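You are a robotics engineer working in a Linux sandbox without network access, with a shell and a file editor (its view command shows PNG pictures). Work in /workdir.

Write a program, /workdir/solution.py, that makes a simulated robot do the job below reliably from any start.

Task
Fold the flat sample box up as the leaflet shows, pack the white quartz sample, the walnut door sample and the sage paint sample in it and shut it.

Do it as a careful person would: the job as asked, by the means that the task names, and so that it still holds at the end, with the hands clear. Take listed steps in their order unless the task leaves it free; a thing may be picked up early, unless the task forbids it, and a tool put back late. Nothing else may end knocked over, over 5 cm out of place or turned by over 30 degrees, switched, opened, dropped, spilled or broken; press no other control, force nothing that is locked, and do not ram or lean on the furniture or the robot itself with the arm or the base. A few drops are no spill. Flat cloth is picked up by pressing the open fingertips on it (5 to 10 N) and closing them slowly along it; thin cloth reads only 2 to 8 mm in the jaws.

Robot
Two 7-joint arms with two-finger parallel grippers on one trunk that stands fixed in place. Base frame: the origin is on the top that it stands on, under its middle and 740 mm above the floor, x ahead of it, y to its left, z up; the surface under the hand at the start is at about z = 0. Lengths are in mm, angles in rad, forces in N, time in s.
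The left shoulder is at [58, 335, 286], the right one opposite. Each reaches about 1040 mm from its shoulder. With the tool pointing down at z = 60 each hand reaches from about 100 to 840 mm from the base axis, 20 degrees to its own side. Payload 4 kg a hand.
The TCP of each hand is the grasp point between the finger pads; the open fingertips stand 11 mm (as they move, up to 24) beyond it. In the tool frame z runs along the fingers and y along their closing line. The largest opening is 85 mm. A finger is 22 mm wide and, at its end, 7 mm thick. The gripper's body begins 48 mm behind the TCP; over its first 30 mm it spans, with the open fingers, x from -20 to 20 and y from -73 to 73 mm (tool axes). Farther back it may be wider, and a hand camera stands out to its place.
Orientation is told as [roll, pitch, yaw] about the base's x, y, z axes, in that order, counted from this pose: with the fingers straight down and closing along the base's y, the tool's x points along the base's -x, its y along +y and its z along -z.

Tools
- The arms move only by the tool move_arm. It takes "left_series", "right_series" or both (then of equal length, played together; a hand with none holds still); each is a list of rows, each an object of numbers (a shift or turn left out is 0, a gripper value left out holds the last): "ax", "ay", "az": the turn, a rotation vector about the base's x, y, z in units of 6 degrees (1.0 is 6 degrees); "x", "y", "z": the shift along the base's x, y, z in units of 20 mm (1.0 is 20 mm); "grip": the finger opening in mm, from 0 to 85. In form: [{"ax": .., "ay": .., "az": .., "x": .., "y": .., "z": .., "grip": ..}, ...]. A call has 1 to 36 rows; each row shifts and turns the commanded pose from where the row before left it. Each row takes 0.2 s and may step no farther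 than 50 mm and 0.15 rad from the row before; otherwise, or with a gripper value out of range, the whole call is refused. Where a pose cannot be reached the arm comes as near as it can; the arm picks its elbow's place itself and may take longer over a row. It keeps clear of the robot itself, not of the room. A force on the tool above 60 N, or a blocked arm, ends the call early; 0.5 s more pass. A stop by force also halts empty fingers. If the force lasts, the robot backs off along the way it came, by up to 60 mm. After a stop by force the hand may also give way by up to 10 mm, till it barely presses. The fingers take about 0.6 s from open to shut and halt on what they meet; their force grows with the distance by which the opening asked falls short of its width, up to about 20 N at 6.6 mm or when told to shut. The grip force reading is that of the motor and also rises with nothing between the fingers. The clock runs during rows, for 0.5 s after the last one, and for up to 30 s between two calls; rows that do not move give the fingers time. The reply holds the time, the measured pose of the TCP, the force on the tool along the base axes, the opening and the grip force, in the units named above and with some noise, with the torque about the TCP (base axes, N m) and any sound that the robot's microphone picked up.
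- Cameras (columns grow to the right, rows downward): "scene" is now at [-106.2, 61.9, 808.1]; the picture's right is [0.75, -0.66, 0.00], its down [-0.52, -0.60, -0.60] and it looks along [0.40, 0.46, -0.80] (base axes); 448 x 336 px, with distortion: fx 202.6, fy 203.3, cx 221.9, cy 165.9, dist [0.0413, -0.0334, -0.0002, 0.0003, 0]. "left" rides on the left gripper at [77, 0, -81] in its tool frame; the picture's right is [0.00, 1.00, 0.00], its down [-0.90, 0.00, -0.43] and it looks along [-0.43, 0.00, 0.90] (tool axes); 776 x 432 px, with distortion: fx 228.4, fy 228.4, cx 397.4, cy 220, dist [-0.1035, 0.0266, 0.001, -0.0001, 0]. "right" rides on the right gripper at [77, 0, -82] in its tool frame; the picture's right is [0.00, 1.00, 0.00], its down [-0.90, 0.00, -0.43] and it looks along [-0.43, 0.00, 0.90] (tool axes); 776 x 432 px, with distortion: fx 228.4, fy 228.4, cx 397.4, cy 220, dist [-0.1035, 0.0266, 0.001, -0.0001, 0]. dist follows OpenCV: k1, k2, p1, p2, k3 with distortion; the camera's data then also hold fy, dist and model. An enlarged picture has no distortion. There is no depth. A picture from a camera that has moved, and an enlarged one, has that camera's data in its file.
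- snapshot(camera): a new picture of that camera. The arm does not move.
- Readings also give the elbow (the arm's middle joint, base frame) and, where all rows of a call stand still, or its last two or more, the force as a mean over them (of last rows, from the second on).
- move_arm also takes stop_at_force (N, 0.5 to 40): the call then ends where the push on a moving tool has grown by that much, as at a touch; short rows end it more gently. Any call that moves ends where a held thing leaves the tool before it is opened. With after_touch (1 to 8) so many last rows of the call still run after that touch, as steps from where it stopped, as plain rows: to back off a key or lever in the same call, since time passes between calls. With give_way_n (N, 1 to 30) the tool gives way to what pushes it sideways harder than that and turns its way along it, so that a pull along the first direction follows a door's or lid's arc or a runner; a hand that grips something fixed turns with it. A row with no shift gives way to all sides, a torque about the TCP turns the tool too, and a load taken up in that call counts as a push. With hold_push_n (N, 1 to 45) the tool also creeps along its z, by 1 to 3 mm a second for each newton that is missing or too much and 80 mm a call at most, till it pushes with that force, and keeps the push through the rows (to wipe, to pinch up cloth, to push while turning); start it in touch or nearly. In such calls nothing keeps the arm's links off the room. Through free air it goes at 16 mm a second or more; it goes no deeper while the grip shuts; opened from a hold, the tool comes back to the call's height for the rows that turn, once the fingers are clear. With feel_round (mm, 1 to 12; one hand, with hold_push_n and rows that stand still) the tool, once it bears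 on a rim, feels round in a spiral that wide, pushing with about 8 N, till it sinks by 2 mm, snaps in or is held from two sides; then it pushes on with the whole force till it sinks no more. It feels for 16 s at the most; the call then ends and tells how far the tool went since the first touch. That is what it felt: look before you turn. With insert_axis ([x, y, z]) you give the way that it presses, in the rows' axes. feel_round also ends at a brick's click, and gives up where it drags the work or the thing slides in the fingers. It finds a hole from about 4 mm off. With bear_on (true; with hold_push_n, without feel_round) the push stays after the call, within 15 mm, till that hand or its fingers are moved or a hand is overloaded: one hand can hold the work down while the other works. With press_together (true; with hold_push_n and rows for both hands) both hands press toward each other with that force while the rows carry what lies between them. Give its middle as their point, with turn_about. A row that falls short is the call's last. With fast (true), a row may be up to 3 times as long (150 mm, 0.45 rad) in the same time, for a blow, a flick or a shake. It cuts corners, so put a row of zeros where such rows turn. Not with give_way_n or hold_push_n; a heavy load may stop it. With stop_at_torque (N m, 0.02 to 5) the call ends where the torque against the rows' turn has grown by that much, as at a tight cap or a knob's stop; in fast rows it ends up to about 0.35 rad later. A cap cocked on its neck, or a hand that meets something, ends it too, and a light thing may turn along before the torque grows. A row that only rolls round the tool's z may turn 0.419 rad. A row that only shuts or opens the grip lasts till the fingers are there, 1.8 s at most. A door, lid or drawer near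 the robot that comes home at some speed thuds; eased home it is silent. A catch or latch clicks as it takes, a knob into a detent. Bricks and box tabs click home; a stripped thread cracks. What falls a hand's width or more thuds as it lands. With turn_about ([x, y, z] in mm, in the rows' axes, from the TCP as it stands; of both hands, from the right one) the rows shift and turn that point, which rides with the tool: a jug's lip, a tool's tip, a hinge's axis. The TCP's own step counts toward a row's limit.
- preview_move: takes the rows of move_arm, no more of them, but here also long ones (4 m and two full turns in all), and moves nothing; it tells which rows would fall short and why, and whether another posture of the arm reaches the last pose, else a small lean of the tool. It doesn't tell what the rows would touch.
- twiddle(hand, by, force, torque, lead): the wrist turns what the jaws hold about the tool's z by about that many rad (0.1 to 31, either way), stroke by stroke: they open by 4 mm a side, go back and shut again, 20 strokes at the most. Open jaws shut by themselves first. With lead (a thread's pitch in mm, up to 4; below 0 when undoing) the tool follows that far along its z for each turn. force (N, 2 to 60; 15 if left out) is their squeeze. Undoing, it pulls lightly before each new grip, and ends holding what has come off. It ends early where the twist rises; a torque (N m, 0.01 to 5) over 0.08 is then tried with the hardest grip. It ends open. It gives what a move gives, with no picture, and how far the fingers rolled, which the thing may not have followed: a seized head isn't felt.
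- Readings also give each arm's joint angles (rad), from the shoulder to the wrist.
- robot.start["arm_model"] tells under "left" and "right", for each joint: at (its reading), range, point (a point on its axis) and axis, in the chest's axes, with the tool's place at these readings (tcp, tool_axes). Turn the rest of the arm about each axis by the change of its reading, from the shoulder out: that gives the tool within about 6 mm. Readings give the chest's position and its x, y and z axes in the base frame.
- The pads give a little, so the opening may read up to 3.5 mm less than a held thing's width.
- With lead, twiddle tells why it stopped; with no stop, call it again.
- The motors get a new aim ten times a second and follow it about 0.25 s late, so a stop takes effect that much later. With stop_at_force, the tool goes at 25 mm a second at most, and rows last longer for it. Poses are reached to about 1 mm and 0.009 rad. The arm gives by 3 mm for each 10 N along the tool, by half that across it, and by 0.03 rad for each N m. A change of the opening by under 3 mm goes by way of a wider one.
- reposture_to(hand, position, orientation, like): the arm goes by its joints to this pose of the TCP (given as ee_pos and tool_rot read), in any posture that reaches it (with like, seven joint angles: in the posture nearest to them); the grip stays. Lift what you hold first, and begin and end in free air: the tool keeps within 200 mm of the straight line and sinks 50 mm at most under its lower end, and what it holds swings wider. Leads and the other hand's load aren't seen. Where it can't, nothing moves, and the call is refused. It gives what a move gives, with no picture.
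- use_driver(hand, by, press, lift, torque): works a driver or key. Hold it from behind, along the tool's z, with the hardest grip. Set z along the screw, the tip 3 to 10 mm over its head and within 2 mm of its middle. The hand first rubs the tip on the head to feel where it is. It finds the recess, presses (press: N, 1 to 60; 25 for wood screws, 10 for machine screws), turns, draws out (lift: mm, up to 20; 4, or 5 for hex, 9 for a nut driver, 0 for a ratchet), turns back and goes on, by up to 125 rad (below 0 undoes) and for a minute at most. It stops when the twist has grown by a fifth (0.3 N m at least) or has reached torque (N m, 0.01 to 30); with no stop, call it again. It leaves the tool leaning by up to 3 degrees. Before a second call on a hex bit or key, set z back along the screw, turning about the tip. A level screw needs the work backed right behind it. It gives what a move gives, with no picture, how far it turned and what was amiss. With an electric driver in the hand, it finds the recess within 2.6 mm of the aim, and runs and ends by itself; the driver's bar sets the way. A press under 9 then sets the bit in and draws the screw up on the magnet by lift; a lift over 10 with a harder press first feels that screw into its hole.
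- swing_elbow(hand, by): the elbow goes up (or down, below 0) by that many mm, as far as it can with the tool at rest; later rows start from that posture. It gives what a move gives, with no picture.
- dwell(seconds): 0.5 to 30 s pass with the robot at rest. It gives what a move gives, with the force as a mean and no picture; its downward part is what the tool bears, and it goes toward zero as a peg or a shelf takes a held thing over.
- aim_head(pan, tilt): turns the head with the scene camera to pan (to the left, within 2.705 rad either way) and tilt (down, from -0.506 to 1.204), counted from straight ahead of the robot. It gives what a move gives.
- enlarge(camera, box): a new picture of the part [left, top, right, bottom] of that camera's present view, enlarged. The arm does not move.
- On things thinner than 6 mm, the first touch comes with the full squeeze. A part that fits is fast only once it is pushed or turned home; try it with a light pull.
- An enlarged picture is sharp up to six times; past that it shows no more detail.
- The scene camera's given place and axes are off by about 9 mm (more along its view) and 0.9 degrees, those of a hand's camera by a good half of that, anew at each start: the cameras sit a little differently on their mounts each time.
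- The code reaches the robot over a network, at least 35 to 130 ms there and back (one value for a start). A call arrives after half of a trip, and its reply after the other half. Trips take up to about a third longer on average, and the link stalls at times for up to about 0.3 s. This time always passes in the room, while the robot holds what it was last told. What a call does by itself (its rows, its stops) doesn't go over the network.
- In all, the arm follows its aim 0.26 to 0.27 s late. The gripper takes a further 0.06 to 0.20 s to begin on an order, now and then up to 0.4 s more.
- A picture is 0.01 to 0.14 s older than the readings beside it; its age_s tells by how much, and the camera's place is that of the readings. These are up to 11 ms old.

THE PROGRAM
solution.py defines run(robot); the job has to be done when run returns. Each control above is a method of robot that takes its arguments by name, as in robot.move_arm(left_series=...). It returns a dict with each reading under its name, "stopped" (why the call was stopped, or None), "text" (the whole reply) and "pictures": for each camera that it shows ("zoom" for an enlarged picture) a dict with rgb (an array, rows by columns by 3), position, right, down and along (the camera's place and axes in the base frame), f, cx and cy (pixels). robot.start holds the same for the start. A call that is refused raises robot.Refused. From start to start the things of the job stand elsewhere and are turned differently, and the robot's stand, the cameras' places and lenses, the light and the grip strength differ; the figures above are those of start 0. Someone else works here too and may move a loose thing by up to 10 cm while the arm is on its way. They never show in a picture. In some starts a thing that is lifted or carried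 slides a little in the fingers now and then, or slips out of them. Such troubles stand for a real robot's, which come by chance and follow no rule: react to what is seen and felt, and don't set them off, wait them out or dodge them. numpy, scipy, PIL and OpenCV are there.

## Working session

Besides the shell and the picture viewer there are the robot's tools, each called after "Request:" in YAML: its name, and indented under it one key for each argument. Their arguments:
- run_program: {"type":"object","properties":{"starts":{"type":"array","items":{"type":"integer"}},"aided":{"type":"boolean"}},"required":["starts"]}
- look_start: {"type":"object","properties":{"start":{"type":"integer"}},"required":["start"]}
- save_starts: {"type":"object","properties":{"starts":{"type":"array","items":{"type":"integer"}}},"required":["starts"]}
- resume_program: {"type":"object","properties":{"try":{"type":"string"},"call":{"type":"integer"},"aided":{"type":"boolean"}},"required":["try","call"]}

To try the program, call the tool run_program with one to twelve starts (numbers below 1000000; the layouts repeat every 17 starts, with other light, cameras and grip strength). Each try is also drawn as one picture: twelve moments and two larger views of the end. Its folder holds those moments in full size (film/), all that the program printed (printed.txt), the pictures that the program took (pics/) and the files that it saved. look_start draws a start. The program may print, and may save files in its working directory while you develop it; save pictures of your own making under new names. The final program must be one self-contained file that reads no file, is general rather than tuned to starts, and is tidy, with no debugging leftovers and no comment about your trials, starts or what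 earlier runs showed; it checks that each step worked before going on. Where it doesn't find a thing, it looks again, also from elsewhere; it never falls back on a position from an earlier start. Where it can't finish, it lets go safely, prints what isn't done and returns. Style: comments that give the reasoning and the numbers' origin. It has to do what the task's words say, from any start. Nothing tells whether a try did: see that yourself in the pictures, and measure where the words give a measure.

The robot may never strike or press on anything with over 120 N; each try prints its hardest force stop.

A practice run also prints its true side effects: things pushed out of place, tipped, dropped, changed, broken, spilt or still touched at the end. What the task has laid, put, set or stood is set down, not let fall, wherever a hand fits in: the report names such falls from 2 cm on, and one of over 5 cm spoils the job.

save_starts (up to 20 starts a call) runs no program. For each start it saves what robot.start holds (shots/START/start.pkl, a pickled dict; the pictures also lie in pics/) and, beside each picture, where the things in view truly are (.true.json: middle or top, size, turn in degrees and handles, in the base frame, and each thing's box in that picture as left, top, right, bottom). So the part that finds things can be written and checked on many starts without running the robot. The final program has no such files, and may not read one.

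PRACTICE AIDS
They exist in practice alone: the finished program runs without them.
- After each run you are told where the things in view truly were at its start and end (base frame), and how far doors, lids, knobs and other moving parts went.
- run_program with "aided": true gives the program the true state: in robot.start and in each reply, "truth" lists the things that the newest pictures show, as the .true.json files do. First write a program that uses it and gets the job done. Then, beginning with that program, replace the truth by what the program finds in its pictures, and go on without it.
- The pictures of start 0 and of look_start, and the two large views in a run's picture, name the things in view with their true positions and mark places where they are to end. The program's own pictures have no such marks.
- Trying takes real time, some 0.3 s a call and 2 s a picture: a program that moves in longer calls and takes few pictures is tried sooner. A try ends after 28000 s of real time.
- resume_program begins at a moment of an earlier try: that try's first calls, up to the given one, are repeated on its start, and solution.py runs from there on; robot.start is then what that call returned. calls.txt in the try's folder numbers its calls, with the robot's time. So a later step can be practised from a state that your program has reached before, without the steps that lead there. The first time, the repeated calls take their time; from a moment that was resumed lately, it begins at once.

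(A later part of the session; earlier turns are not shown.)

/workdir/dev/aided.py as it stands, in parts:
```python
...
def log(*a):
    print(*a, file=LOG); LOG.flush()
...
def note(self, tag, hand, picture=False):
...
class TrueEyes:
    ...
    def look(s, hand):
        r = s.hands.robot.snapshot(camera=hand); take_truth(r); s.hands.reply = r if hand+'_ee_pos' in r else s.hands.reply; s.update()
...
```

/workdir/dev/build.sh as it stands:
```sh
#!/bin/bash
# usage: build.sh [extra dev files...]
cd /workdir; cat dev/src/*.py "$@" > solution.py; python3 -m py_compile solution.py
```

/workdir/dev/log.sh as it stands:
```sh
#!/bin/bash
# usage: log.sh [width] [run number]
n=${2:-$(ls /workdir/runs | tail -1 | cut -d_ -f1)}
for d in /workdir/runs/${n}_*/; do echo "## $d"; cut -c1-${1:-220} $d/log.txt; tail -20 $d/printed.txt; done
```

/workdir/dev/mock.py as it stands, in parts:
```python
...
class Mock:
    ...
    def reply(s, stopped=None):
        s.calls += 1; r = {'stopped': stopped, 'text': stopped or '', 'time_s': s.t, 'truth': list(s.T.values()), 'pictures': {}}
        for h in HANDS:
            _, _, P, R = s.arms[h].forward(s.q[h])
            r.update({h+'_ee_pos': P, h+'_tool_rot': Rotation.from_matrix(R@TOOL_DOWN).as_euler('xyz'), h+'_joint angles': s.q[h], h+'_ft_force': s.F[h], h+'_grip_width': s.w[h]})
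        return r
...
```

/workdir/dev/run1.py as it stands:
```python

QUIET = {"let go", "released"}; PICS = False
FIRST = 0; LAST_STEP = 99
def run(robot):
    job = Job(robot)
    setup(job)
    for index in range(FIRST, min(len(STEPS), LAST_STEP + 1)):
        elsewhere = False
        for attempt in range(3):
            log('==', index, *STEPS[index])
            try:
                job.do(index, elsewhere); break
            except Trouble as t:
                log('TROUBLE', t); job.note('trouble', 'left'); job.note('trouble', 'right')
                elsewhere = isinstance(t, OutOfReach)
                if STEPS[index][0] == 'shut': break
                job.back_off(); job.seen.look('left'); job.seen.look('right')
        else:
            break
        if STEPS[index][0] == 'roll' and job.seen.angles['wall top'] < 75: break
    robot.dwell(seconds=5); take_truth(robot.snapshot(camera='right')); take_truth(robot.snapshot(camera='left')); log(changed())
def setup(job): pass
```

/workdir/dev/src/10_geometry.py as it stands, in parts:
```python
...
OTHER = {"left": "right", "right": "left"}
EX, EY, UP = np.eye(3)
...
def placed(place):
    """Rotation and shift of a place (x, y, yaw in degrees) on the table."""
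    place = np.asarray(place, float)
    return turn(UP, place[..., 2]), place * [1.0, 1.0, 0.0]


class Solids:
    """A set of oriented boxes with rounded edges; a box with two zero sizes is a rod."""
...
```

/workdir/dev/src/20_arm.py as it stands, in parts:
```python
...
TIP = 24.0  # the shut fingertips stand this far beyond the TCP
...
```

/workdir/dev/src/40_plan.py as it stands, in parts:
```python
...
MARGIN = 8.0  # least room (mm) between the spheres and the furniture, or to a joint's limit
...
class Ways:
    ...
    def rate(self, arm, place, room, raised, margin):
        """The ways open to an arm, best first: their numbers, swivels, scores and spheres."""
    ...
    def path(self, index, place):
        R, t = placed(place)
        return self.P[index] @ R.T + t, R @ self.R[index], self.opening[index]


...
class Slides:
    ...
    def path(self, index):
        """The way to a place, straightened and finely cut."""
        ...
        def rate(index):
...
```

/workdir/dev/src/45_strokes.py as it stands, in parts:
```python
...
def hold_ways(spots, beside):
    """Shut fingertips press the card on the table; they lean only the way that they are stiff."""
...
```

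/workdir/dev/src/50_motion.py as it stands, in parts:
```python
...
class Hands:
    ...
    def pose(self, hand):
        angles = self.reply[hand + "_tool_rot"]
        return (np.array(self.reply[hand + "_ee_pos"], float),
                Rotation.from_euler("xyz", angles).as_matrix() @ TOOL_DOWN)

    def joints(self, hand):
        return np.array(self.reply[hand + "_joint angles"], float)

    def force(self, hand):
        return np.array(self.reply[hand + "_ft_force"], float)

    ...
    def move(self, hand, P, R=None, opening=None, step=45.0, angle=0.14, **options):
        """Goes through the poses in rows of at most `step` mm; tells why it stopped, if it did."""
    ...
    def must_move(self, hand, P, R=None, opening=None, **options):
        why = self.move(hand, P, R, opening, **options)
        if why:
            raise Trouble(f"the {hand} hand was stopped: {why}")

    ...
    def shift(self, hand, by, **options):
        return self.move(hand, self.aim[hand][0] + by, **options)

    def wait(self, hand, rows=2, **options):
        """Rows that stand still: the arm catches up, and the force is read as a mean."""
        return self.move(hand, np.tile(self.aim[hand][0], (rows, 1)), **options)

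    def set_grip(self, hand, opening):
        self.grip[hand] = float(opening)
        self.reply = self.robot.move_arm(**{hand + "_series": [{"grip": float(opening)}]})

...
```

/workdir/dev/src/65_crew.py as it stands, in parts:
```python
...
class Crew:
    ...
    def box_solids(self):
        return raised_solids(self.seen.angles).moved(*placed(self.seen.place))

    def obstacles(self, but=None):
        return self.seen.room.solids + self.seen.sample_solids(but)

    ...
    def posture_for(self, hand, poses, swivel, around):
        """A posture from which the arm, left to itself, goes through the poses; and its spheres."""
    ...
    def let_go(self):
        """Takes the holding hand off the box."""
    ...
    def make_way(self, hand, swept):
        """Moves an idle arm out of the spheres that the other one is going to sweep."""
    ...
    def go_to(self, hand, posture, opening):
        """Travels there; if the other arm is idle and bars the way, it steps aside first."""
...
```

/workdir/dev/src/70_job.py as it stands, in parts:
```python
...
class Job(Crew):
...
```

Request:
resume_program:
  try: "044_start9"
  call: 255
  aided: true

```text
start 9: the program ran to its end; ended at 931 s after 203 calls; force stops 0; side effects: none; picture: runs/045_start9/film.png
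truly, at the start (base frame, mm): flat sample box middle [312.0, 362.0, 2.0], turned 108.0 degrees; white quartz sample middle [632.0, 616.0, 10.0], turned -45.0 degrees; flat sample box inside top [310.0, 361.0, 3.0], turned 108.0 degrees; walnut door sample middle [423.0, 663.0, 10.0], turned 16.0 degrees; sage paint sample middle [600.0, 354.0, 10.0], turned -135.0 degrees; sample box leaflet middle [364.0, 30.0, 133.0], turned -142.0 degrees; flat sample box right front ear middle [392.0, 511.0, 2.0], turned to -0.0 degrees (shut 90.0, open 0.0); flat sample box wall top middle [456.0, 408.0, 2.0], turned to -0.0 degrees (shut 90.0, open 0.0); flat sample box front wall middle [428.0, 399.0, 2.0], turned to -0.0 degrees (shut 90.0, open 0.0); flat sample box inner wall middle [483.0, 417.0, 2.0], turned to 0.0 degrees (shut 90.0, open 0.0); flat sample box right side middle [276.0, 473.0, 2.0], turned to 0.0 degrees (shut 90.0, open 0.0); flat sample box left front ear middle [465.0, 288.0, 2.0], turned to -0.0 degrees (shut 90.0, open 0.0); flat sample box left side middle [348.0, 250.0, 2.0], turned to 0.0 degrees (shut 90.0, open 0.0); flat sample box left back ear middle [233.0, 213.0, 2.0], turned to 0.0 degrees (shut 90.0, open 0.0); flat sample box right back ear middle [160.0, 435.0, 2.0], turned to 0.0 degrees (shut 90.0, open 0.0); flat sample box back wall middle [196.0, 324.0, 2.0], turned to -0.0 degrees (shut 90.0, open 0.0)
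truly, at the end (base frame, mm): flat sample box middle [353.0, 363.0, 2.0], turned -55.0 degrees; white quartz sample middle [719.0, 480.0, 10.0], turned -45.0 degrees; flat sample box inside top [355.0, 364.0, 3.0], turned -55.0 degrees; walnut door sample middle [632.0, 241.0, 10.0], turned 16.0 degrees; sage paint sample middle [479.0, 749.0, 10.0], turned -135.0 degrees; flat sample box back wall middle [454.0, 433.0, 2.0], turned to -0.0 degrees (shut 90.0, open 0.0); flat sample box right lid wing middle [614.0, 415.0, 2.0], turned to 0.3 degrees (shut 90.0, open 0.0); flat sample box right back ear middle [472.0, 369.0, 26.0], turned to 74.5 degrees (shut 90.0, open 0.0); flat sample box left back ear middle [397.0, 471.0, 26.0], turned to 81.1 degrees (shut 90.0, open 0.0); flat sample box lid middle [549.0, 501.0, 2.0], turned to 0.0 degrees (shut 90.0, open 0.0); flat sample box left lid wing middle [504.0, 571.0, 21.0], turned to 100.0 degrees (shut 90.0, open 0.0); flat sample box lid flap middle [621.0, 551.0, 22.0], turned to 100.7 degrees (shut 90.0, open 0.0); flat sample box right side middle [406.0, 289.0, 27.0], turned to 91.4 degrees (shut 90.0, open 0.0); flat sample box left side middle [301.0, 438.0, 27.0], turned to 91.1 degrees (shut 90.0, open 0.0); flat sample box wall top middle [277.0, 310.0, 53.0], turned to 78.0 degrees (shut 90.0, open 0.0); flat sample box inner wall middle [280.0, 312.0, 29.0], turned to 101.0 degrees (shut 90.0, open 0.0)
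truly, parts that move: flat sample box right front ear turns from 90 (shut) to 0 (open) degrees: -0 at the start, -0 to 152.5 on the way, 89.6 at the end; flat sample box wall top turns from 90 (shut) to 0 (open) degrees: -0 at the start, -0 to 97.5 on the way, 78 at the end; flat sample box front wall turns from 90 (shut) to 0 (open) degrees: -0 at the start, -0 to 90.5 on the way, 89.6 at the end; flat sample box inner wall turns from 90 (shut) to 0 (open) degrees: 0 at the start, -0.2 to 109.3 on the way, 101 at the end; flat sample box right side turns from 90 (shut) to 0 (open) degrees: 0 at the start, 0 to 92 on the way, 91.4 at the end; flat sample box left front ear turns from 90 (shut) to 0 (open) degrees: -0 at the start, -0 to 152.8 on the way, 89.5 at the end; flat sample box left side turns from 90 (shut) to 0 (open) degrees: 0 at the start, 0 to 92 on the way, 91.1 at the end; flat sample box left back ear turns from 90 (shut) to 0 (open) degrees: 0 at the start, 0 to 81.5 on the way, 81.1 at the end
```

```bash
cd /workdir; dev/log.sh 200 | grep -v " lift l\| lift r"
```

```text
## /workdir/runs/045_start9/
  490 begin l tip=82,45,28 e=0,0,0 F=3,0,2 w=35 oF=-5,-1,42 ['stopped in row 2 (left hand): the held thing left the tool; the commanded pose is now the measured one'] fw=88 iw=33 lbe=81 lfe=90 ls=91 l
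  492 r0 l tip=83,45,19 e=-1,0,1 F=2,2,4 w=31 oF=-5,-1,42  fw=89 iw=48 wt=96
  494 r1 l tip=84,45,8 e=0,0,1 F=0,0,2 w=28 oF=-4,-1,42  iw=59 wt=98
  495 r2 l tip=86,45,8 e=-2,0,1 F=-3,0,5 w=24 oF=-4,-2,43  bw=1 iw=71 wt=91
  497 r3 l tip=90,45,9 e=-2,0,2 F=-4,1,8 w=17 oF=-4,0,42  iw=95 wt=75
  498 squeeze l tip=94,45,9 e=1,0,2 F=-1,0,3 w=9 oF=-4,-1,42  fw=90 iw=109 wt=71 box=[326. 354.  27.]t0
  502 held l tip=94,45,9 e=1,0,2 F=0,1,4 w=9 oF=-4,0,41  
  504 open l tip=94,45,10 e=1,0,2 F=-1,0,0 w=26 oF=-5,0,42  iw=104 wt=75
  506 up l tip=93,45,83 e=1,0,0 F=0,0,0 w=30 oF=-4,0,42  iw=103 wt=76
== 10 crease lid flap
   score None
   slide [326. 354.  27.] [ 306.  274. -146.] 44
  551 grasped l tip=395,100,6 e=0,0,1 F=0,0,0 w=48 oF=0,1,1  box=[325. 348.  27.]t0
  557 carried l tip=343,-195,11 e=-1,0,-1 F=0,0,-3 w=48 oF=0,0,0  
  558 down l tip=343,-195,6 e=0,0,0 F=0,0,-2 w=48 oF=0,0,0  
  578 grasped l tip=229,237,5 e=-1,1,0 F=0,0,0 w=48 oF=0,0,0  bw=0
  585 carried l tip=223,-234,12 e=0,0,0 F=-1,0,0 w=48 oF=-1,0,-1  
  587 down l tip=224,-235,5 e=0,0,0 F=0,0,0 w=48 oF=-1,0,2  
  598 grasped l tip=411,-62,6 e=-1,0,1 F=0,0,0 w=48 oF=0,0,1  
  599 carried l tip=412,-62,13 e=0,0,1 F=1,-1,0 w=48 oF=0,0,0  
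  601 down l tip=412,-62,5 e=0,0,0 F=0,0,0 w=48 oF=0,-1,1  
  614 gripped l tip=93,45,25 e=0,0,0 F=0,0,0 w=10 oF=0,1,0  iw=104 lid=0 wt=77
  624 slid l tip=-137,-114,25 e=0,0,0 F=0,-1,0 w=10 oF=0,-1,0  box=[ 306.  274. -146.]t0
  640 grasped l tip=-460,60,6 e=0,0,1 F=0,0,2 w=48 oF=0,0,1  iw=102
  646 carried l tip=-409,-297,12 e=1,0,0 F=-1,-1,0 w=48 oF=1,0,0  
  648 down l tip=-410,-297,6 e=0,0,0 F=0,-1,0 w=48 oF=0,1,0  
  664 bear 43.0 r tip=-198,-44,8 e=0,0,0 F=2,1,5 w=0 oF=0,0,0 ['stopped in row 8 (right hand): the arm was blocked; the commanded pose is now the measured one'] box=[ 310.  282. -146.]t0
  667 bear 38.0 r tip=-205,-48,9 e=0,0,0 F=1,0,2 w=0 oF=-1,0,0 ['stopped in row 8 (right hand): the arm was blocked; the commanded pose is now the measured one'] box=[ 313.  288. -146.]t0
  670 bear 33.0 r tip=-212,-52,8 e=0,0,0 F=11,7,32 w=0 oF=0,0,0  box=[ 316.  295. -146.]t0
   way left (0, 12, 1)
  676 bear 43.0 r tip=-192,-40,9 e=0,0,0 F=2,1,3 w=0 oF=0,1,0 ['stopped in row 8 (right hand): the arm was blocked; the commanded pose is now the measured one'] iw=101
  679 bear 38.0 r tip=-196,-42,9 e=0,0,0 F=2,1,3 w=0 oF=0,0,0 ['stopped in row 8 (right hand): the arm was blocked; the commanded pose is now the measured one'] box=[ 319.  299. -146.]t0
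  681 bear 33.0 r tip=-200,-44,9 e=0,0,0 F=11,6,31 w=0 oF=0,0,0  box=[ 321.  303. -146.]t0
  688 edge l tip=-393,0,1 e=0,0,0 F=0,0,2 w=0 oF=11,5,31  
  704 deepest l tip=-314,0,12 e=-1,0,2 F=-2,0,2 w=0 oF=11,4,31  flap=166
  710 creased l tip=-314,0,7 e=0,0,0 F=9,-3,34 w=0 oF=11,5,32  flap=172
  712 done l tip=-334,2,92 e=0,0,0 F=-1,-1,0 w=0 oF=11,5,33  flap=101
== 11 crease left lid wing
   score 65.0
   way left (22, 0, 1)
  722 bear 43.0 r tip=-191,-40,10 e=0,0,0 F=1,1,3 w=0 oF=0,0,0 ['stopped in row 8 (right hand): the arm was blocked; the commanded pose is now the measured one'] wt=78
  725 bear 38.0 r tip=-194,-43,10 e=0,0,0 F=0,0,2 w=0 oF=0,1,-1 ['stopped in row 8 (right hand): the arm was blocked; the commanded pose is now the measured one'] box=[ 322.  308. -146.]t0
  728 bear 33.0 r tip=-197,-47,10 e=0,0,0 F=10,8,31 w=0 oF=1,0,0  box=[ 322.  313. -146.]t0
  733 edge l tip=-287,-150,0 e=0,0,0 F=0,-1,1 w=0 oF=9,7,32  
  750 deepest l tip=-288,-69,12 e=-1,0,3 F=1,-1,5 w=0 oF=6,10,31  llw=160 box=[ 318.  321. -150.]t0
  756 creased l tip=-288,-68,6 e=0,0,0 F=10,-2,34 w=0 oF=6,11,32  llw=172
  757 done l tip=-273,-106,89 e=0,0,0 F=0,0,0 w=0 oF=5,11,33  llw=100
== 12 crease right lid wing
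   score 57.0
  779 grasped l tip=-356,200,5 e=0,0,0 F=0,0,-1 w=48 oF=0,0,1  box=[ 311.  318. -149.]t0
  783 carried l tip=-433,72,11 e=1,0,-1 F=-1,0,-2 w=48 oF=0,1,-1  
  785 down l tip=-433,71,4 e=0,0,0 F=1,-2,-2 w=48 oF=0,0,0  
  798 bear 43.0 r tip=-181,-5,10 e=0,0,0 F=3,2,4 w=0 oF=0,1,0 ['stopped in row 8 (right hand): the arm was blocked; the commanded pose is now the measured one'] box=[ 315.  325. -149.]t0
  801 bear 38.0 r tip=-188,-10,10 e=0,0,0 F=2,1,3 w=0 oF=0,0,0 ['stopped in row 8 (right hand): the arm was blocked; the commanded pose is now the measured one'] box=[ 319.  332. -149.]t0
  803 bear 33.0 r tip=-195,-14,10 e=0,0,0 F=11,6,32 w=0 oF=0,0,0  lid=0 box=[ 323.  338. -149.]t0
   way left (-22, 0, 1)
  821 bear 43.0 r tip=-174,-2,11 e=0,0,0 F=1,0,2 w=0 oF=0,0,0 ['stopped in row 8 (right hand): the arm was blocked; the commanded pose is now the measured one'] box=[ 323.  339. -149.]t0
  824 bear 38.0 r tip=-175,0,11 e=0,0,0 F=1,0,2 w=0 oF=0,0,0 ['stopped in row 8 (right hand): the arm was blocked; the commanded pose is now the measured one'] lid=0 box=[ 325.  339. -149.]t0
  826 bear 33.0 r tip=-175,2,11 e=0,0,0 F=11,7,32 w=0 oF=-1,-1,0  box=[ 326.  340. -149.]t0
  832 edge l tip=-287,142,0 e=0,0,0 F=0,0,1 w=0 oF=10,5,31  rlw=1 box=[ 327.  340. -149.]t0
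TROUBLE the box slides away under the holding hand
  837 trouble l tip=-290,131,2 e=-2,12,3 F=-6,12,1 w=0 oF=6,-2,32  
  837 trouble r tip=-177,-5,11 e=-1,-7,0 F=6,-2,32 w=0 oF=-6,12,1  
== 12 crease right lid wing
   score 59.0
  866 bear 43.0 r tip=-183,-5,10 e=0,0,0 F=1,0,2 w=0 oF=1,0,1 ['stopped in row 8 (right hand): the arm was blocked; the commanded pose is now the measured one'] rlw=0 box=[ 331.  338. -147.]t0
  869 bear 38.0 r tip=-189,-9,10 e=0,0,0 F=0,0,1 w=0 oF=0,0,0 ['stopped in row 8 (right hand): the arm was blocked; the commanded pose is now the measured one'] box=[ 335.  344. -147.]t0
  871 bear 33.0 r tip=-194,-12,10 e=0,0,0 F=12,7,32 w=0 oF=1,-1,1  lid=0 box=[ 338.  350. -147.]t0
   way left (0, 0, 1)
  887 bear 43.0 r tip=-175,-2,10 e=0,0,0 F=0,1,2 w=0 oF=-1,0,0 ['stopped in row 8 (right hand): the arm was blocked; the commanded pose is now the measured one'] 
  890 bear 38.0 r tip=-173,1,11 e=0,0,0 F=0,1,2 w=0 oF=0,0,1 ['stopped in row 8 (right hand): the arm was blocked; the commanded pose is now the measured one'] box=[ 339.  349. -147.]t0
  892 bear 33.0 r tip=-171,4,10 e=0,0,0 F=12,7,32 w=0 oF=0,-1,0  lid=0 rbe=76 box=[ 339.  348. -147.]t0
  899 edge l tip=-266,142,1 e=0,0,0 F=1,-1,-1 w=0 oF=9,3,31  rbe=78 rlw=2 box=[ 340.  349. -146.]t0
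TROUBLE the box slides away under the holding hand
  902 trouble l tip=-268,132,2 e=-1,9,1 F=-7,13,-1 w=0 oF=6,0,32  
  902 trouble r tip=-173,-3,11 e=-2,-7,0 F=6,0,32 w=0 oF=-7,13,-1  
== 12 crease right lid wing
   score 56.0
  917 bear 43.0 r tip=-185,-4,10 e=0,0,0 F=1,0,1 w=0 oF=0,-1,0 ['stopped in row 8 (right hand): the arm was blocked; the commanded pose is now the measured one'] rbe=74 rlw=0 rs=92 box=[ 345.  349. -1
  920 bear 38.0 r tip=-193,-8,11 e=0,0,0 F=0,0,1 w=0 oF=0,0,0 ['stopped in row 8 (right hand): the arm was blocked; the commanded pose is now the measured one'] box=[ 349.  356. -145.]t0
  923 bear 33.0 r tip=-201,-12,11 e=0,0,0 F=1,0,2 w=0 oF=-1,0,0 ['stopped in row 8 (right hand): the arm was blocked; the commanded pose is now the measured one'] rs=91 box=[ 353.  363. -145.]t0
TROUBLE the holding hand does not bear on the box
  923 trouble l tip=-264,123,75 e=0,0,-1 F=-1,0,0 w=0 oF=1,0,2 ['stopped in row 8 (right hand): the arm was blocked; the commanded pose is now the measured one'] 
  923 trouble r tip=-201,-12,11 e=0,0,0 F=1,0,2 w=0 oF=-1,0,0 ['stopped in row 8 (right hand): the arm was blocked; the commanded pose is now the measured one'] 
```

```bash
cd /workdir && grep -ci "click\|sound\|heard" runs/04*/log.txt; ls runs/045_start9/pics | head -8; awk '$2>489 && $2<510' runs/045_start9/calls.txt
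```

```text
runs/040_start9/log.txt:0
runs/041_start9/log.txt:0
runs/042_start9/log.txt:0
runs/043_start9/log.txt:0
runs/044_start9/log.txt:0
runs/045_start9/log.txt:0
297_right.json
297_right.png
298_left.json
298_left.png
308_left.json
308_left.png
315_left.json
315_left.png
255 489.7 s move_arm
256 490.0 s snapshot
257 490.1 s snapshot
258 491.8 s move_arm
259 493.2 s move_arm
260 494.1 s move_arm
261 495.4 s move_arm
262 496.8 s move_arm
263 498.3 s move_arm
264 502.0 s move_arm
265 503.5 s move_arm
266 505.5 s move_arm
267 505.6 s snapshot
268 507.5 s move_arm
269 509.3 s move_arm
```

View /workdir/runs/045_start9/film.png

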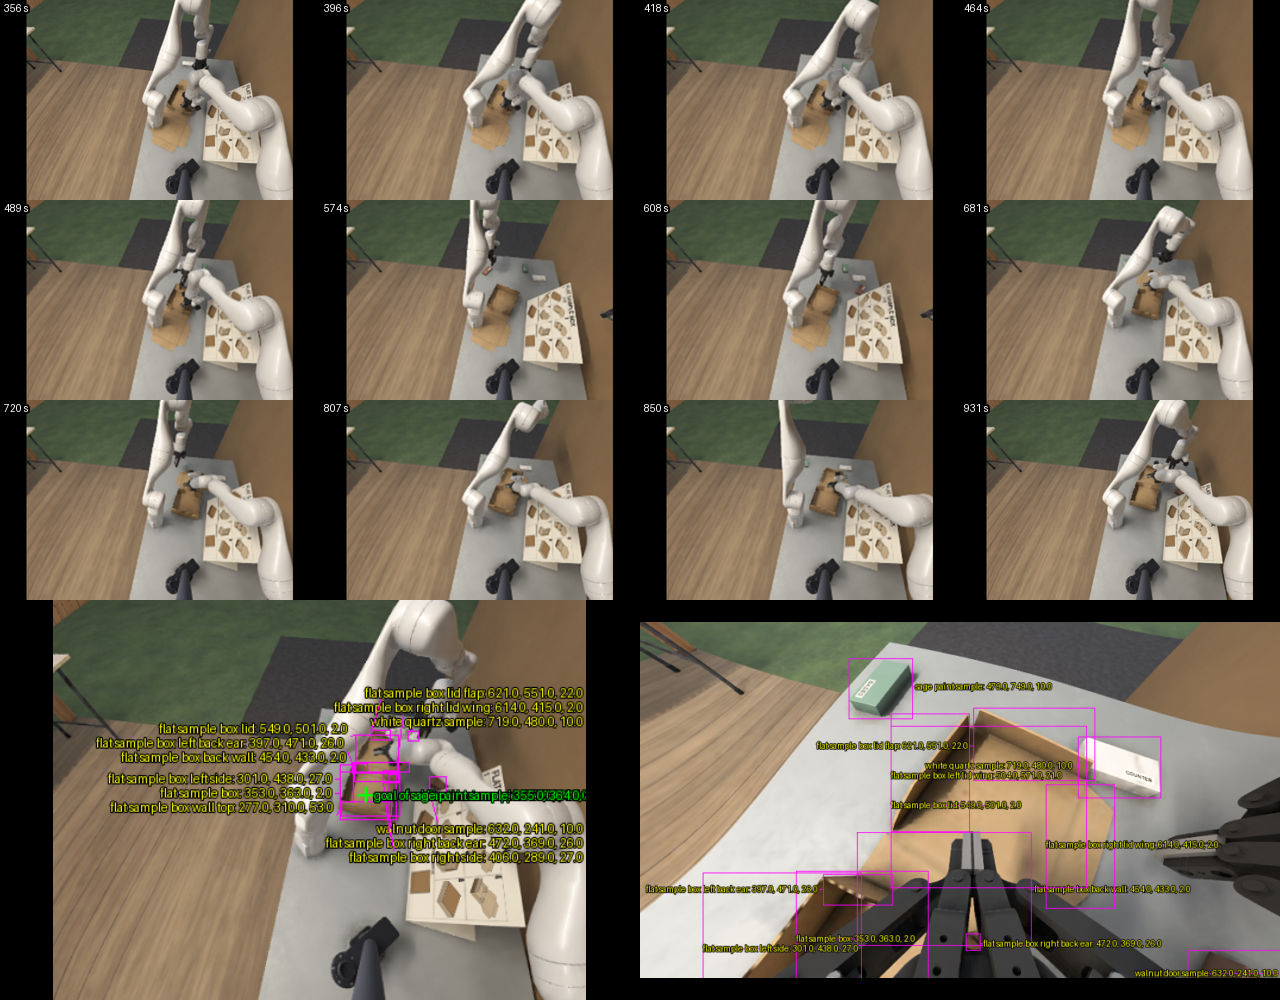

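```bash
cd /workdir && cat dev/src/20_arm.py | sed -n 1,142p; sed -n 1,200p dev/src/40_plan.py
```

```text
# --------------------------------------------------------------------------- the arms

TIP = 24.0  # the shut fingertips stand this far beyond the TCP
TIP_HALF = np.array([11.0, 7.0])  # half sizes of the shut pair of fingertips, tool x and y

# Spheres round the hand, measured in pictures of it: x, y when shut, y when open, z, radius
# (tool frame). The first FINGER_SPHERES are the fingers' ends, which are meant to touch things.
HAND_SPHERES = np.array(
    [(0, s * shut, s * wide, z, r) for shut, wide, z, r in
     [(1, 47, 14, 10), (2, 50, 0, 12), (14, 52, -20, 16), (30, 58, -40, 19), (43, 57, -59, 20),
      (24, 52, -78, 22)] for s in (-1, 1)]
    + [(0, 0, 0, -66, 24), (0, 0, 0, -110, 40), (0, 0, 0, -150, 44), (84, 0, 0, -97, 24),
       (54, 0, 0, -100, 22), (-36, 0, 0, -104, 26), (54, 24, 24, -155, 28),
       (54, -24, -24, -155, 28), (0, 0, 0, -200, 42), (0, 0, 0, -255, 44), (0, 0, 0, -309, 52)],
    float)
FINGER_SPHERES = 4
# Spheres along the forearm (wrist to elbow) and the upper arm (elbow to shoulder).
FOREARM = np.array([0.2, 0.4, 0.6, 0.8, 1.0])
UPPER_ARM = np.array([0.17, 0.34, 0.51, 0.68])
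HAND_RADII = HAND_SPHERES[:, 4]
LINK_RADII = np.array([44, 44, 46, 50, 62, 54, 52, 52, 54], float)
RADII = np.r_[HAND_RADII, LINK_RADII]


def tip_reach(opening):
    """How far the fingertips stand beyond the TCP: they swing on links 57.5 mm long."""
    return np.sqrt(57.5 ** 2 - (np.asarray(opening) / 2 - 5.5) ** 2) - 33.2


def hand_spheres(P, R, opening):
    """Middles of the hand's spheres for TCP poses of any batch shape."""
    share = np.broadcast_to(np.asarray(opening, float) / 85.0, P.shape[:-1])[..., None]
    x, shut, wide, z = HAND_SPHERES[:, :4].T
    shorter = (TIP - tip_reach(85.0 * share)) * (z > -10)
    local = np.stack([x + 0 * share, shut + (wide - shut) * share, z - shorter], -1)
    return P[..., None, :] + local @ np.swapaxes(R, -1, -2)


class Arm:
    """Kinematics of one arm, from the model that the robot reports; all of it takes batches."""

    def __init__(self, start, hand):
        model = start["arm_model"][hand]
        chest = np.array(start["chest position"], float)
        points = np.vstack([model["point"], model["tcp"]]) + chest
        axes, tool = np.array(model["axis"], float), np.array(model["tool_axes"], float).T
        for i in range(6, -1, -1):  # undo the joints: the arm then points straight up
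            back = turn(axes[i], -np.degrees(model["at"][i]))
            points[i + 1:] = points[i] + (points[i + 1:] - points[i]) @ back.T
            axes[i + 1:] = axes[i + 1:] @ back.T
            tool = back @ tool
        self.foot, self.offsets, self.tool = points[0], np.diff(points, axis=0), tool
        self.signs = np.sign(axes.sum(1))  # the joints turn about z and y by turns
        self.limits = np.array(model["range"], float)
        self.shoulder = np.array([points[0, 0], points[0, 1], points[1, 2]])
        self.upper, self.fore, self.hand = np.diff(points[[1, 3, 5, 7], 2])

    def forward(self, q):
        """Points on the joints' axes, these axes, and the TCP's position and rotation."""
        q = np.asarray(q, float) * self.signs
        X, Y, Z = (np.broadcast_to(e, q.shape[:-1] + (3,)) for e in np.eye(3))
        at, points, axes = self.foot + 0 * X, [], []
        for i in range(7):
            c, s = np.cos(q[..., i, None]), np.sin(q[..., i, None])
            points.append(at)
            axes.append((Y if i % 2 else Z) * self.signs[i])
            if i % 2:
                X, Z = c * X - s * Z, s * X + c * Z
            else:
                X, Y = c * X + s * Y, c * Y - s * X
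            at = at + X * self.offsets[i, 0] + Y * self.offsets[i, 1] + Z * self.offsets[i, 2]
        return np.stack(points, -2), np.stack(axes, -2), at, np.stack([X, Y, Z], -1) @ self.tool

    def step(self, q, P, R):
        """One least-motion step toward a pose, which is how the robot picks its elbow's place."""
        points, axes, at, rot = self.forward(q)
        J = np.concatenate([np.cross(axes, at[..., None, :] - points) / 1000, axes], -1)
        twist = 0.5 * np.cross(rot, np.broadcast_to(R, rot.shape), axis=-2).sum(-1)
        error = np.concatenate([(P - at) / 1000, twist], -1)
        gain = np.linalg.solve(np.swapaxes(J, -1, -2) @ J + 2e-5 * np.eye(6), error[..., None])
        return q + np.clip((J @ gain)[..., 0], -0.4, 0.4), np.abs(error).max(-1)

    def follow(self, q, P, R):
        """Joint angles along a finely cut tool path (batch, k, ...), and where it kept to it."""
        path, kept = [], []
        for k in range(P.shape[-2]):
            for _ in range(3):
                q, error = self.step(q, P[..., k, :], R[..., k, :, :])
            path.append(q)
            kept.append(error < 0.004)
        return np.stack(path, -2), np.stack(kept, -1)

    def elbow(self, P, R, swivel):
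        """Wrist, elbow, and the room (mm) left to the limits of the elbow and wrist joints."""
        wrist = P - self.hand * R[..., 2]
        span = np.linalg.norm(wrist - self.shoulder, axis=-1, keepdims=True)
        line = (wrist - self.shoulder) / span
        along = np.minimum((self.upper ** 2 - self.fore ** 2 + span ** 2) / (2 * span), self.upper)
        high = unit(UP - line * line[..., 2:])
        aside = np.cos(swivel) * high + np.sin(swivel) * np.cross(line, high)
        elbow = self.shoulder + along * line + np.sqrt(np.maximum(
            self.upper ** 2 - along ** 2, 0)) * aside
        bend = np.arccos(np.clip((unit(wrist - elbow) * R[..., 2]).sum(-1), -1, 1))
        span = span[..., 0]
        # The folded elbow holds the wrist 243 mm from the shoulder, the straight one 735 mm.
        room = np.minimum(np.minimum(span - 243, 722 - span), (self.limits[5, 1] - bend) * 150)
        return wrist, elbow, room

    def postures(self, P, R, swivel):
        """The two sets of joint angles (wrist flipped or not) for one pose and elbow place."""
        wrist, elbow, _ = self.elbow(P, R, swivel)
        upper, fore = unit(elbow - self.shoulder), unit(wrist - elbow)
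        a1, a2 = np.arctan2(upper[1], upper[0]), np.arccos(upper[2])
        if upper[:2] @ (wrist - self.shoulder)[:2] < 0:  # the upper arm leans back
            a1, a2 = a1 + np.pi, -a2
        F = Rotation.from_euler("ZY", [a1, a2]).as_matrix()
        f = F.T @ fore
        a3, a4 = np.arctan2(f[1], f[0]), np.arccos(np.clip(f[2], -1, 1))
        M = (F @ Rotation.from_euler("ZY", [a3, a4]).as_matrix()).T @ R @ self.tool.T
        a5, a6 = np.arctan2(M[1, 2], M[0, 2]), np.arccos(np.clip(M[2, 2], -1, 1))
        a7 = np.arctan2(M[2, 1], -M[2, 0])
        q = np.array([[a1, a2, a3, a4, a5, a6, a7], [a1, a2, a3, a4, a5 + np.pi, -a6, a7 + np.pi]])
        q = wrap(q * self.signs, 2 * np.pi)
        for _ in range(5):  # takes up the links' small sideways offsets
            q, _ = self.step(q, P, R)
        return q

    def link_spheres(self, wrist, elbow):
        wrist, elbow = wrist[..., None, :], elbow[..., None, :]
        return np.concatenate([wrist + FOREARM[:, None] * (elbow - wrist),
                               elbow + UPPER_ARM[:, None] * (self.shoulder - elbow)], -2)

    def spheres(self, q, opening):
        points, _, P, R = self.forward(q)
        links = self.link_spheres(points[..., 5, :], points[..., 3, :])
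        return np.concatenate([hand_spheres(P, R, opening), links], -2)

    def joint_room(self, q):
        """Room to the nearest joint limit, as mm at 150 mm from the joint."""
        return 150 * np.minimum(q - self.limits[:, 0], self.limits[:, 1] - q).min(-1)


# --------------------------------------------------------------------------- planning

SWIVELS = (0.0, -0.45, 0.45)  # elbow places that are tried, in rad from its highest
MARGIN = 8.0  # least room (mm) between the spheres and the furniture, or to a joint's limit
ARM_GAP = 14.0  # least room between the two arms
FAIR_SCORE = 30.0  # below this score of a step, the hands lean far or have little room

# The robot's own fixed parts: the arms' columns, the head's foot, its bracket, pole and head.
ROBOT_BODY = Solids([
    solid((60, 330, 145), (0, 0, 145), rounding=52),
    solid((60, -330, 145), (0, 0, 145), rounding=52),
    solid((0, 0, 30), (0, 0, 30), rounding=50),
    solid((-9, 0, 105), (76, 20, 15), rounding=10),
    solid((-79, 0, 452), (0, 0, 357), turn(EY, -13.1), 34),
    solid((-150, 0, 790), (0, 0, 0), rounding=150)])


def on_places(points, places):
    """Points of the box's frame in the room, for any batch of places."""
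    R, t = placed(places)
    return points @ np.swapaxes(R, -1, -2) + t[..., None, :]


class Room:
    """What stands still: the furniture, the robot's body, and the table's free edges."""

    def __init__(self, furniture, edges):
        self.furniture, self.solids = furniture, furniture + ROBOT_BODY
        self.edges = np.array(edges, float)  # each: outward normal (x, y), distance from the origin

    def on_table(self, points):
        return (self.edges[:, 2] - points[..., :2] @ self.edges[:, :2].T).min(-1)

    def box_gap(self, points, places):
        """Room between the box and all this. Flat card passes under the robot's feet."""
        high = points[points[:, 2] > 6]
        gap = self.furniture.distance(on_places(points, places)).min(-1)
        return np.minimum(gap, ROBOT_BODY.distance(on_places(high, places)).min(-1, initial=1e3))


def densify(P, R, opening, step, angle=0.13):
    """Cuts a path of poses into steps of at most `step` mm and `angle` rad, without the first."""
    opening = np.broadcast_to(np.asarray(opening, float), len(P))
    parts = [[], [], []]
    for k in range(1, len(P)):
        swing = rotvec(R[k] @ R[k - 1].T)
        count = int(np.ceil(max(np.linalg.norm(P[k] - P[k - 1]) / step,
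                                np.linalg.norm(swing) / angle, 1)))
        t = np.arange(1, count + 1) / count
        parts[0].append(P[k - 1] + t[:, None] * (P[k] - P[k - 1]))
        parts[1].append(Rotation.from_rotvec(t[:, None] * swing).as_matrix() @ R[k - 1])
        parts[2].append(opening[k - 1] + t * (opening[k] - opening[k - 1]))
    return [np.concatenate(part) for part in parts]


class Ways:
    """The ways in which a hand could make one stroke: its key poses, in the frame of the work.

    `make(*choice)` gives the poses and openings for each of `choices`, (cost, choice) pairs.
    Ways in which the hand would meet the table or `beside` are left out at once.
    """

    def __init__(self, make, choices, beside=Solids(), room=3.0):
        choices, self.beside = list(choices), beside
        P, R, opening = (np.array(a, float) for a in zip(*(make(*c) for _, c in choices)))
        balls = hand_spheres(P, R, opening)
        free = np.minimum(beside.distance(balls), balls[..., 2]) - HAND_RADII
        keep = np.flatnonzero(free[..., FINGER_SPHERES:].min((1, 2)) > room)
        self.P, self.R, self.opening, self.balls = P[keep], R[keep], opening[keep], balls[keep]
        self.cost = np.array([choices[i][0] for i in keep], float)
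        self.choices = [choices[i][1] for i in keep]

    def rate(self, arm, place, room, raised, margin):
        """The ways open to an arm, best first: their numbers, swivels, scores and spheres."""
        R, t = placed(place)
        P, rot = self.P @ R.T + t, R @ self.R
        span = np.linalg.norm(P - arm.hand * rot[..., 2] - arm.shoulder, axis=-1)
        index = np.flatnonzero(((span > 243 + margin) & (span < 722 - margin)).all(1))
        balls = self.balls[index] @ R.T + t
        free = (room.distance(balls) - HAND_RADII).min((1, 2), initial=1e3)
        index, balls, free = (a[free > margin] for a in (index, balls, free))
        found = []
        for swivel in SWIVELS:
            wrist, elbow, spare = arm.elbow(P[index], rot[index], swivel)
            links = arm.link_spheres(wrist, elbow)
            clear = np.minimum((room + raised).distance(links), links[..., 2]) - LINK_RADII
            least = np.minimum(free, np.minimum(clear.min(2), spare).min(1, initial=1e3))
            score = np.minimum(least, 30) - self.cost[index] - 8 * abs(swivel)
            found.append([a[least > margin] for a in (
                index, np.full(len(index), swivel), score, np.concatenate([balls, links], -2))])
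        found = [np.concatenate(a) for a in zip(*found)]
        order = np.argsort(-found[2], kind="stable")
        return [a[order] for a in found]

    def path(self, index, place):
        R, t = placed(place)
        return self.P[index] @ R.T + t, R @ self.R[index], self.opening[index]


class Step:
    """One piece of work: what the working hand does, and where the other may hold the box down."""

    def __init__(self, work, hold, stages, footing, then=None, workers=HANDS):
        self.work, self.hold, self.workers = work, hold, workers
        self.raised = raised_solids(stages[0])  # standing panels, which the arms have to pass
        self.points = np.vstack([box_points(angles, 40.0) for angles in stages])
        self.footing = footing  # points that have to be over the table
        self.then = then  # what the other hand does while the working one rests in its last place

    def rate_work(self, arms, worker, place, room, margin):
        raised = self.raised.moved(*placed(place))
        rated = self.work.rate(arms[worker], place, room, raised, margin)
        if self.then is None or not len(rated[0]):
            return rated
        _, _, scores, balls = self.then.rate(arms[OTHER[worker]], place, room, raised, margin)
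        if not len(scores):
            return [a[:0] for a in rated]
        gaps = gap_between(rated[3][:, -2], RADII, balls[:, -1], RADII)
        best = np.where(gaps > ARM_GAP + margin - MARGIN, scores + np.minimum(gaps, 40), -1e3).max(1)
        rated[2] = rated[2] + (best - 70) / 2
        order = np.argsort(-rated[2])[:(best > -1e3).sum()]
        return [a[order] for a in rated]

    def pairs(self, arms, place, room, margin=MARGIN):
        """Who does what and how, best first: (score, worker, way, swivel, hold, swivel)."""
        raised = self.raised.moved(*placed(place))
        found = []
        for worker in self.workers:
            ways, swivels, scores, balls = self.rate_work(arms, worker, place, room, margin)
            if not len(ways):
                continue
            if self.hold is None:
                found += [(s + 55, worker, w, v, None, None)
                          for w, v, s in zip(ways, swivels, scores)]
                continue
            holds = self.hold.rate(arms[OTHER[worker]], place, room, raised, margin)
            if not len(holds[0]):
                continue
            # A spread of each hand's ways is compared, to keep the table of gaps small.
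            mine, theirs = spread(len(ways), 10), spread(len(holds[0]), 60)
            swept = balls[mine].reshape(len(mine), -1, 3)
            gaps = gap_between(swept, np.tile(RADII, balls.shape[1]), holds[3][theirs, -1], RADII)
            total = scores[mine, None] + holds[2][theirs] + 0.5 * np.minimum(gaps, 50)
            for i, j in zip(*np.nonzero(gaps > ARM_GAP + margin - MARGIN)):
                found.append((total[i, j], worker, ways[mine[i]], swivels[mine[i]],
                              holds[0][theirs[j]], holds[1][theirs[j]]))
        return sorted(found, key=lambda pair: -pair[0])

    def score(self, arms, place, room, margin=MARGIN):
        """How well the step can be done with the box in this place; None if not at all."""
        if (room.box_gap(self.points, place) < margin - 4
                or room.on_table(on_places(self.footing, place)).min() < margin):
            return None
        pairs = self.pairs(arms, place, room.solids, margin)
        return pairs[0][0] if pairs else None


def spread(count, most):
    """At most `most` indices below `count`, thickest near the start."""
    if count <= most:
        return np.arange(count)
    t = np.arange(most)
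    return t + ((count - most) * (t / (most - 1)) ** 2).astype(int)


def posture_room(arm, q, opening, around, working=False):
    """Least room (mm) of postures to the table, `around`, the joints' ends and the arm itself."""
    balls = arm.spheres(q, opening)
    height = balls[..., 2].copy()
    if working:
        height[..., :len(HAND_RADII)] = 1e3  # the hand's own height is part of the stroke
    free = np.minimum(around.distance(balls), height) - RADII
    hand, upper = balls[..., :len(HAND_RADII) - 2, None, :], balls[..., None, -len(UPPER_ARM):, :]
    own = np.linalg.norm(hand - upper, axis=-1) - HAND_RADII[:-2, None] - RADII[-len(UPPER_ARM):]
    return np.minimum(np.minimum(free.min(-1), own.min((-1, -2))), arm.joint_room(q) + MARGIN / 2)


def arm_solids(arm, q, opening):
    """An arm at rest as an obstacle to the other one."""
    return Solids(solid(c, (0, 0, 0), rounding=r + ARM_GAP - MARGIN)
                  for c, r in zip(arm.spheres(q, opening), RADII))


def joint_line(a, b, step=0.05):
    return np.linspace(a, b, int(np.abs(b - a).max() / step) + 2)


def find_route(arm, start, goal, room_of, rng):
    """Joint waypoints round everything that room_of sees, or None: two trees grown to meet."""
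    ends = room_of(np.array([start, goal])) - 1.5

    def free(a, b):
        # Away from its ends a route keeps twice the usual room, since it is driven fast.
        line = joint_line(a, b)
        gone = np.stack([np.abs(line - q).max(1) for q in (start, goal)], 1)
        return (room_of(line) > np.minimum(ends + 40 * gone, 2 * MARGIN).min(1)).all()

    def raised(q, by):
```

```bash
cd /workdir && cat >> dev/aided.py <<'E'
ROUTINE = ('time_s','left_','right_','chest','head pan','hardest','stops')
def listen(robot):
    inner = robot.move_arm
    def move_arm(**k):
        r = inner(**k)
        for l in r['text'].split('\n'):
            if l.strip() and not l.startswith(ROUTINE) and not any(w in l for w in ('allow a turn', 'as much as was asked', 'stopped in row')):
                log('      HEARD', f"{r['time_s']:.0f}", l[:160])
        return r
    robot.move_arm = move_arm
E
sed -i 's/^    job = Job(robot)$/    listen(robot); job = Job(robot)/' dev/run1.py
cat > dev/x4.py <<'E'
START = 9
import pickle
def run(robot):
    listen(robot); job = Job(robot); h = job.hands
    job.holder = 'right'; job.seen.look('right'); job.seen.look('left')
    log(h.reply['text'])
    R, t = placed(job.seen.place)
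    h.set_grip('left', 0)
    rot = h.aim['left'][1]
    top = R @ [92, 45, 54.2] + t - TIP * rot[:, 2]
    h.must_move('left', [top + 25 * UP, top + 8 * UP]); h.move('left', top - 2 * UP, step=3.0, stop_at_force=4.0); job.note('top', 'left')
    for k in range(6):
        why = h.shift('left', -5 * UP); job.note('press', 'left')
        if why or h.force('left')[2] > 42: break
    h.wait('left', 20); job.note('held', 'left')
    h.must_move('left', top + 40 * UP); job.seen.look('left'); job.note('off', 'left')
    job.let_go()
    data = []; rng = np.random.default_rng(1)
    ways = hold_ways([(0, 0)], Solids())
    for hand, spot in [('left', (330, 560)), ('left', (540, 460)), ('left', (560, 740)), ('left', (520, 280)), ('right', (540, 460)), ('right', (520, 280)), ('right', (470, 480)), ('right', (200, 60)), ('right', (130, -90))]:
        place = np.array([*spot, 0.0])
        n, sw, sc, _ = ways.rate(job.arms[hand], place, job.obstacles() + job.box_solids(), job.box_solids(), MARGIN)
        if not len(n): log('no way', hand, spot); continue
        for i in [int(rng.integers(min(len(n), 25)))] + list(range(min(len(n), 5))):
            found = job.posture_for(hand, ways.path(n[i], place), sw[i], job.obstacles())
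            if found: break
        if not found: log('no posture', hand, spot); continue
        try:
            job.make_way(OTHER[hand], found[1]); job.go_to(hand, found[0], 0)
        except Trouble as e: log(e); continue
        P, Rr, _ = ways.path(n[i], place)
        h.must_move(hand, P[1] + 6 * UP, step=30.0); h.move(hand, P[1] - 10 * UP, step=3.0, stop_at_force=2.0); h.wait(hand, 3)
        rows = []
        def rec(why=None): rows.append(dict(aim=h.aim[hand], pose=h.pose(hand), q=h.joints(hand), F=h.force(hand), T=h.reply[hand + '_wrist_torque'], why=why))
        rec(); why = None
        def go(by):
            want = h.aim[hand][0] + np.array(by, float)
            why = h.move(hand, [want] * 4); rec(why); rows[-1]['want'] = want; return why
        for by in [(0,0,-10),(0,0,-10),(5,0,0),(-10,0,0),(5,5,0),(0,-10,0),(0,5,0)] + [(0,0,-4)] * 10:
            why = go(by)
            if why or h.force(hand)[2] > 50: break
        log(hand, spot, ways.choices[n[i]], why, 'last F', rows[-1]['F'], rows[-2]['F'], 'e', rows[-2]['pose'][0] - rows[-2]['aim'][0])
        data.append((hand, rows)); pickle.dump(data, open('comp.pkl', 'wb'))
        h.must_move(hand, h.pose(hand)[0] + np.outer([10, 80], UP), step=25.0)
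E
dev/build.sh dev/truthroom.py dev/aided.py dev/x4.py
```

```text
(no output)
```

Request:
resume_program:
  try: "045_start9"
  call: 267
  aided: true

```text
start 9: the program ran to its end; ended at 724 s after 125 calls; force stops 1, the hardest at 60 N; side effects: none; picture: runs/046_start9/film.png
truly, at the start (base frame, mm): flat sample box middle [312.0, 362.0, 2.0], turned 108.0 degrees; white quartz sample middle [632.0, 616.0, 10.0], turned -45.0 degrees; flat sample box inside top [310.0, 361.0, 3.0], turned 108.0 degrees; walnut door sample middle [423.0, 663.0, 10.0], turned 16.0 degrees; sage paint sample middle [600.0, 354.0, 10.0], turned -135.0 degrees; sample box leaflet middle [364.0, 30.0, 133.0], turned -142.0 degrees; flat sample box right front ear middle [392.0, 511.0, 2.0], turned to -0.0 degrees (shut 90.0, open 0.0); flat sample box wall top middle [456.0, 408.0, 2.0], turned to -0.0 degrees (shut 90.0, open 0.0); flat sample box front wall middle [428.0, 399.0, 2.0], turned to -0.0 degrees (shut 90.0, open 0.0); flat sample box inner wall middle [483.0, 417.0, 2.0], turned to 0.0 degrees (shut 90.0, open 0.0); flat sample box right side middle [276.0, 473.0, 2.0], turned to 0.0 degrees (shut 90.0, open 0.0); flat sample box left front ear middle [465.0, 288.0, 2.0], turned to -0.0 degrees (shut 90.0, open 0.0); flat sample box left side middle [348.0, 250.0, 2.0], turned to 0.0 degrees (shut 90.0, open 0.0); flat sample box left back ear middle [233.0, 213.0, 2.0], turned to 0.0 degrees (shut 90.0, open 0.0); flat sample box right back ear middle [160.0, 435.0, 2.0], turned to 0.0 degrees (shut 90.0, open 0.0); flat sample box back wall middle [196.0, 324.0, 2.0], turned to -0.0 degrees (shut 90.0, open 0.0)
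truly, at the end (base frame, mm): flat sample box middle [325.0, 348.0, 2.0], turned 117.0 degrees; white quartz sample middle [632.0, 616.0, 10.0], turned -45.0 degrees; flat sample box inside top [323.0, 347.0, 3.0], turned 117.0 degrees; walnut door sample middle [423.0, 663.0, 10.0], turned 16.0 degrees; sage paint sample middle [720.0, 480.0, 10.0], turned -135.0 degrees; flat sample box left lid wing middle [157.0, 143.0, 2.0], turned to 0.2 degrees (shut 90.0, open 0.0); sample box leaflet middle [364.0, 30.0, 133.0], turned -142.0 degrees; flat sample box left back ear middle [266.0, 248.0, 26.0], turned to 81.3 degrees (shut 90.0, open 0.0); flat sample box lid middle [112.0, 240.0, 2.0], turned to -0.0 degrees (shut 90.0, open 0.0); flat sample box back wall middle [216.0, 293.0, 2.0], turned to 0.0 degrees (shut 90.0, open 0.0); flat sample box lid flap middle [11.0, 189.0, 2.0], turned to 0.1 degrees (shut 90.0, open 0.0); flat sample box left side middle [366.0, 267.0, 27.0], turned to 91.3 degrees (shut 90.0, open 0.0); flat sample box right back ear middle [206.0, 359.0, 26.0], turned to 74.2 degrees (shut 90.0, open 0.0); flat sample box right lid wing middle [60.0, 334.0, 2.0], turned to 0.0 degrees (shut 90.0, open 0.0); flat sample box right side middle [284.0, 429.0, 27.0], turned to 91.2 degrees (shut 90.0, open 0.0); flat sample box wall top middle [408.0, 390.0, 52.0], turned to 94.9 degrees (shut 90.0, open 0.0)
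truly, parts that move: flat sample box right front ear turns from 90 (shut) to 0 (open) degrees: -0 at the start, -0 to 89.6 on the way, 89.6 at the end; flat sample box wall top turns from 90 (shut) to 0 (open) degrees: -0 at the start, -0 to 97.5 on the way, 94.9 at the end; flat sample box front wall turns from 90 (shut) to 0 (open) degrees: -0 at the start, -0 to 90 on the way, 89.5 at the end; flat sample box inner wall turns from 90 (shut) to 0 (open) degrees: 0 at the start, 0 to 109.3 on the way, 84.3 at the end; flat sample box right side turns from 90 (shut) to 0 (open) degrees: 0 at the start, 0 to 91.3 on the way, 91.2 at the end; flat sample box left front ear turns from 90 (shut) to 0 (open) degrees: -0 at the start, -0 to -0 on the way, -0 at the end; flat sample box left side turns from 90 (shut) to 0 (open) degrees: 0 at the start, 0 to 91.3 on the way, 91.3 at the end; flat sample box left back ear turns from 90 (shut) to 0 (open) degrees: 0 at the start, 0 to 81.4 on the way, 81.3 at the end
```

```bash
cd /workdir; dev/log.sh 240 | grep -v " lift l\| lift r"
```

```text
## /workdir/runs/046_start9/
taken
      HEARD 510 heard: click, click
  510 top l tip=92,45,55 e=0,0,0 F=0,0,0 w=0 oF=-3,0,42 ['heard: click, click'] bw=1 fw=90 iw=98 lbe=81 ls=91 lid=-1 rbe=74 rfe=90 rs=91 wt=80 box=[326. 354.  27.]t0
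  511 press l tip=92,45,54 e=1,0,4 F=-2,0,11 w=0 oF=-3,-1,42  wt=81
  512 press l tip=92,45,54 e=1,0,9 F=-4,0,23 w=0 oF=-3,0,42  fw=89 iw=94 wt=85
  512 press l tip=92,45,53 e=1,0,13 F=-5,2,32 w=0 oF=-4,0,42  iw=89 wt=90
  513 press l tip=92,45,53 e=1,0,18 F=-11,0,46 w=0 oF=-3,-1,42  iw=84 wt=95
  518 held l tip=92,45,53 e=1,0,18 F=-10,0,45 w=0 oF=-3,0,41  
  519 off l tip=92,45,94 e=0,0,0 F=-1,0,1 w=0 oF=-3,0,43  fw=90
  520 let go r tip=-56,-53,22 e=0,0,0 F=0,-1,-2 w=0 oF=0,-1,1  bw=0 lid=-0 box=[325. 348.  27.]t0
left (330, 560) ((0, 0), 330, 0, 0) None last F [-16.7  -4.6  51.2] [-7.6 -5.8 46.3] e [-0.1  0.  19.9]
left (540, 460) ((0, 0), 0, 0, 0) None last F [-18.7  -3.3  54.9] [-14.9  -2.4  46.5] e [ 0.2 -0.1 23.9]
left (560, 740) ((0, 0), 180, 0, 0) None last F [-14.9 -12.2  50.2] [-13.  -10.3  44.5] e [ 3.5  1.6 31.8]
left (520, 280) ((0, 0), 0, 14, 180) stopped in row 3 (left hand): the force on the tool passed its limit at 60 N (the readings are from after the stop); the commanded pose is now the measured one last F [-0.7 -0.2  4. ] [-15.8   1.7  49.3]
no way right (540, 460)
right (520, 280) ((0, 0), 210, 14, 0) stopped in row 4 (right hand): the arm was blocked (hand on something outside); the commanded pose is now the measured one last F [-0.9 -2.   3.6] [-11.7 -16.9  45.9] e [ 3.5  3.9 39.6]
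right (470, 480) ((0, 0), 240, 38, 0) stopped in row 4 (right hand): the arm was blocked (hand on something outside); the commanded pose is now the measured one last F [ 0.4 -0.4  1.9] [ -6.2 -13.3  27.7] e [ 3.3  3.  31.7]
right (200, 60) ((0, 0), 90, 27, 0) None last F [ -3.3 -10.7  52. ] [-1.9 -8.5 42.4] e [ 0.   0.4 19.7]
no way right (130, -90)
```

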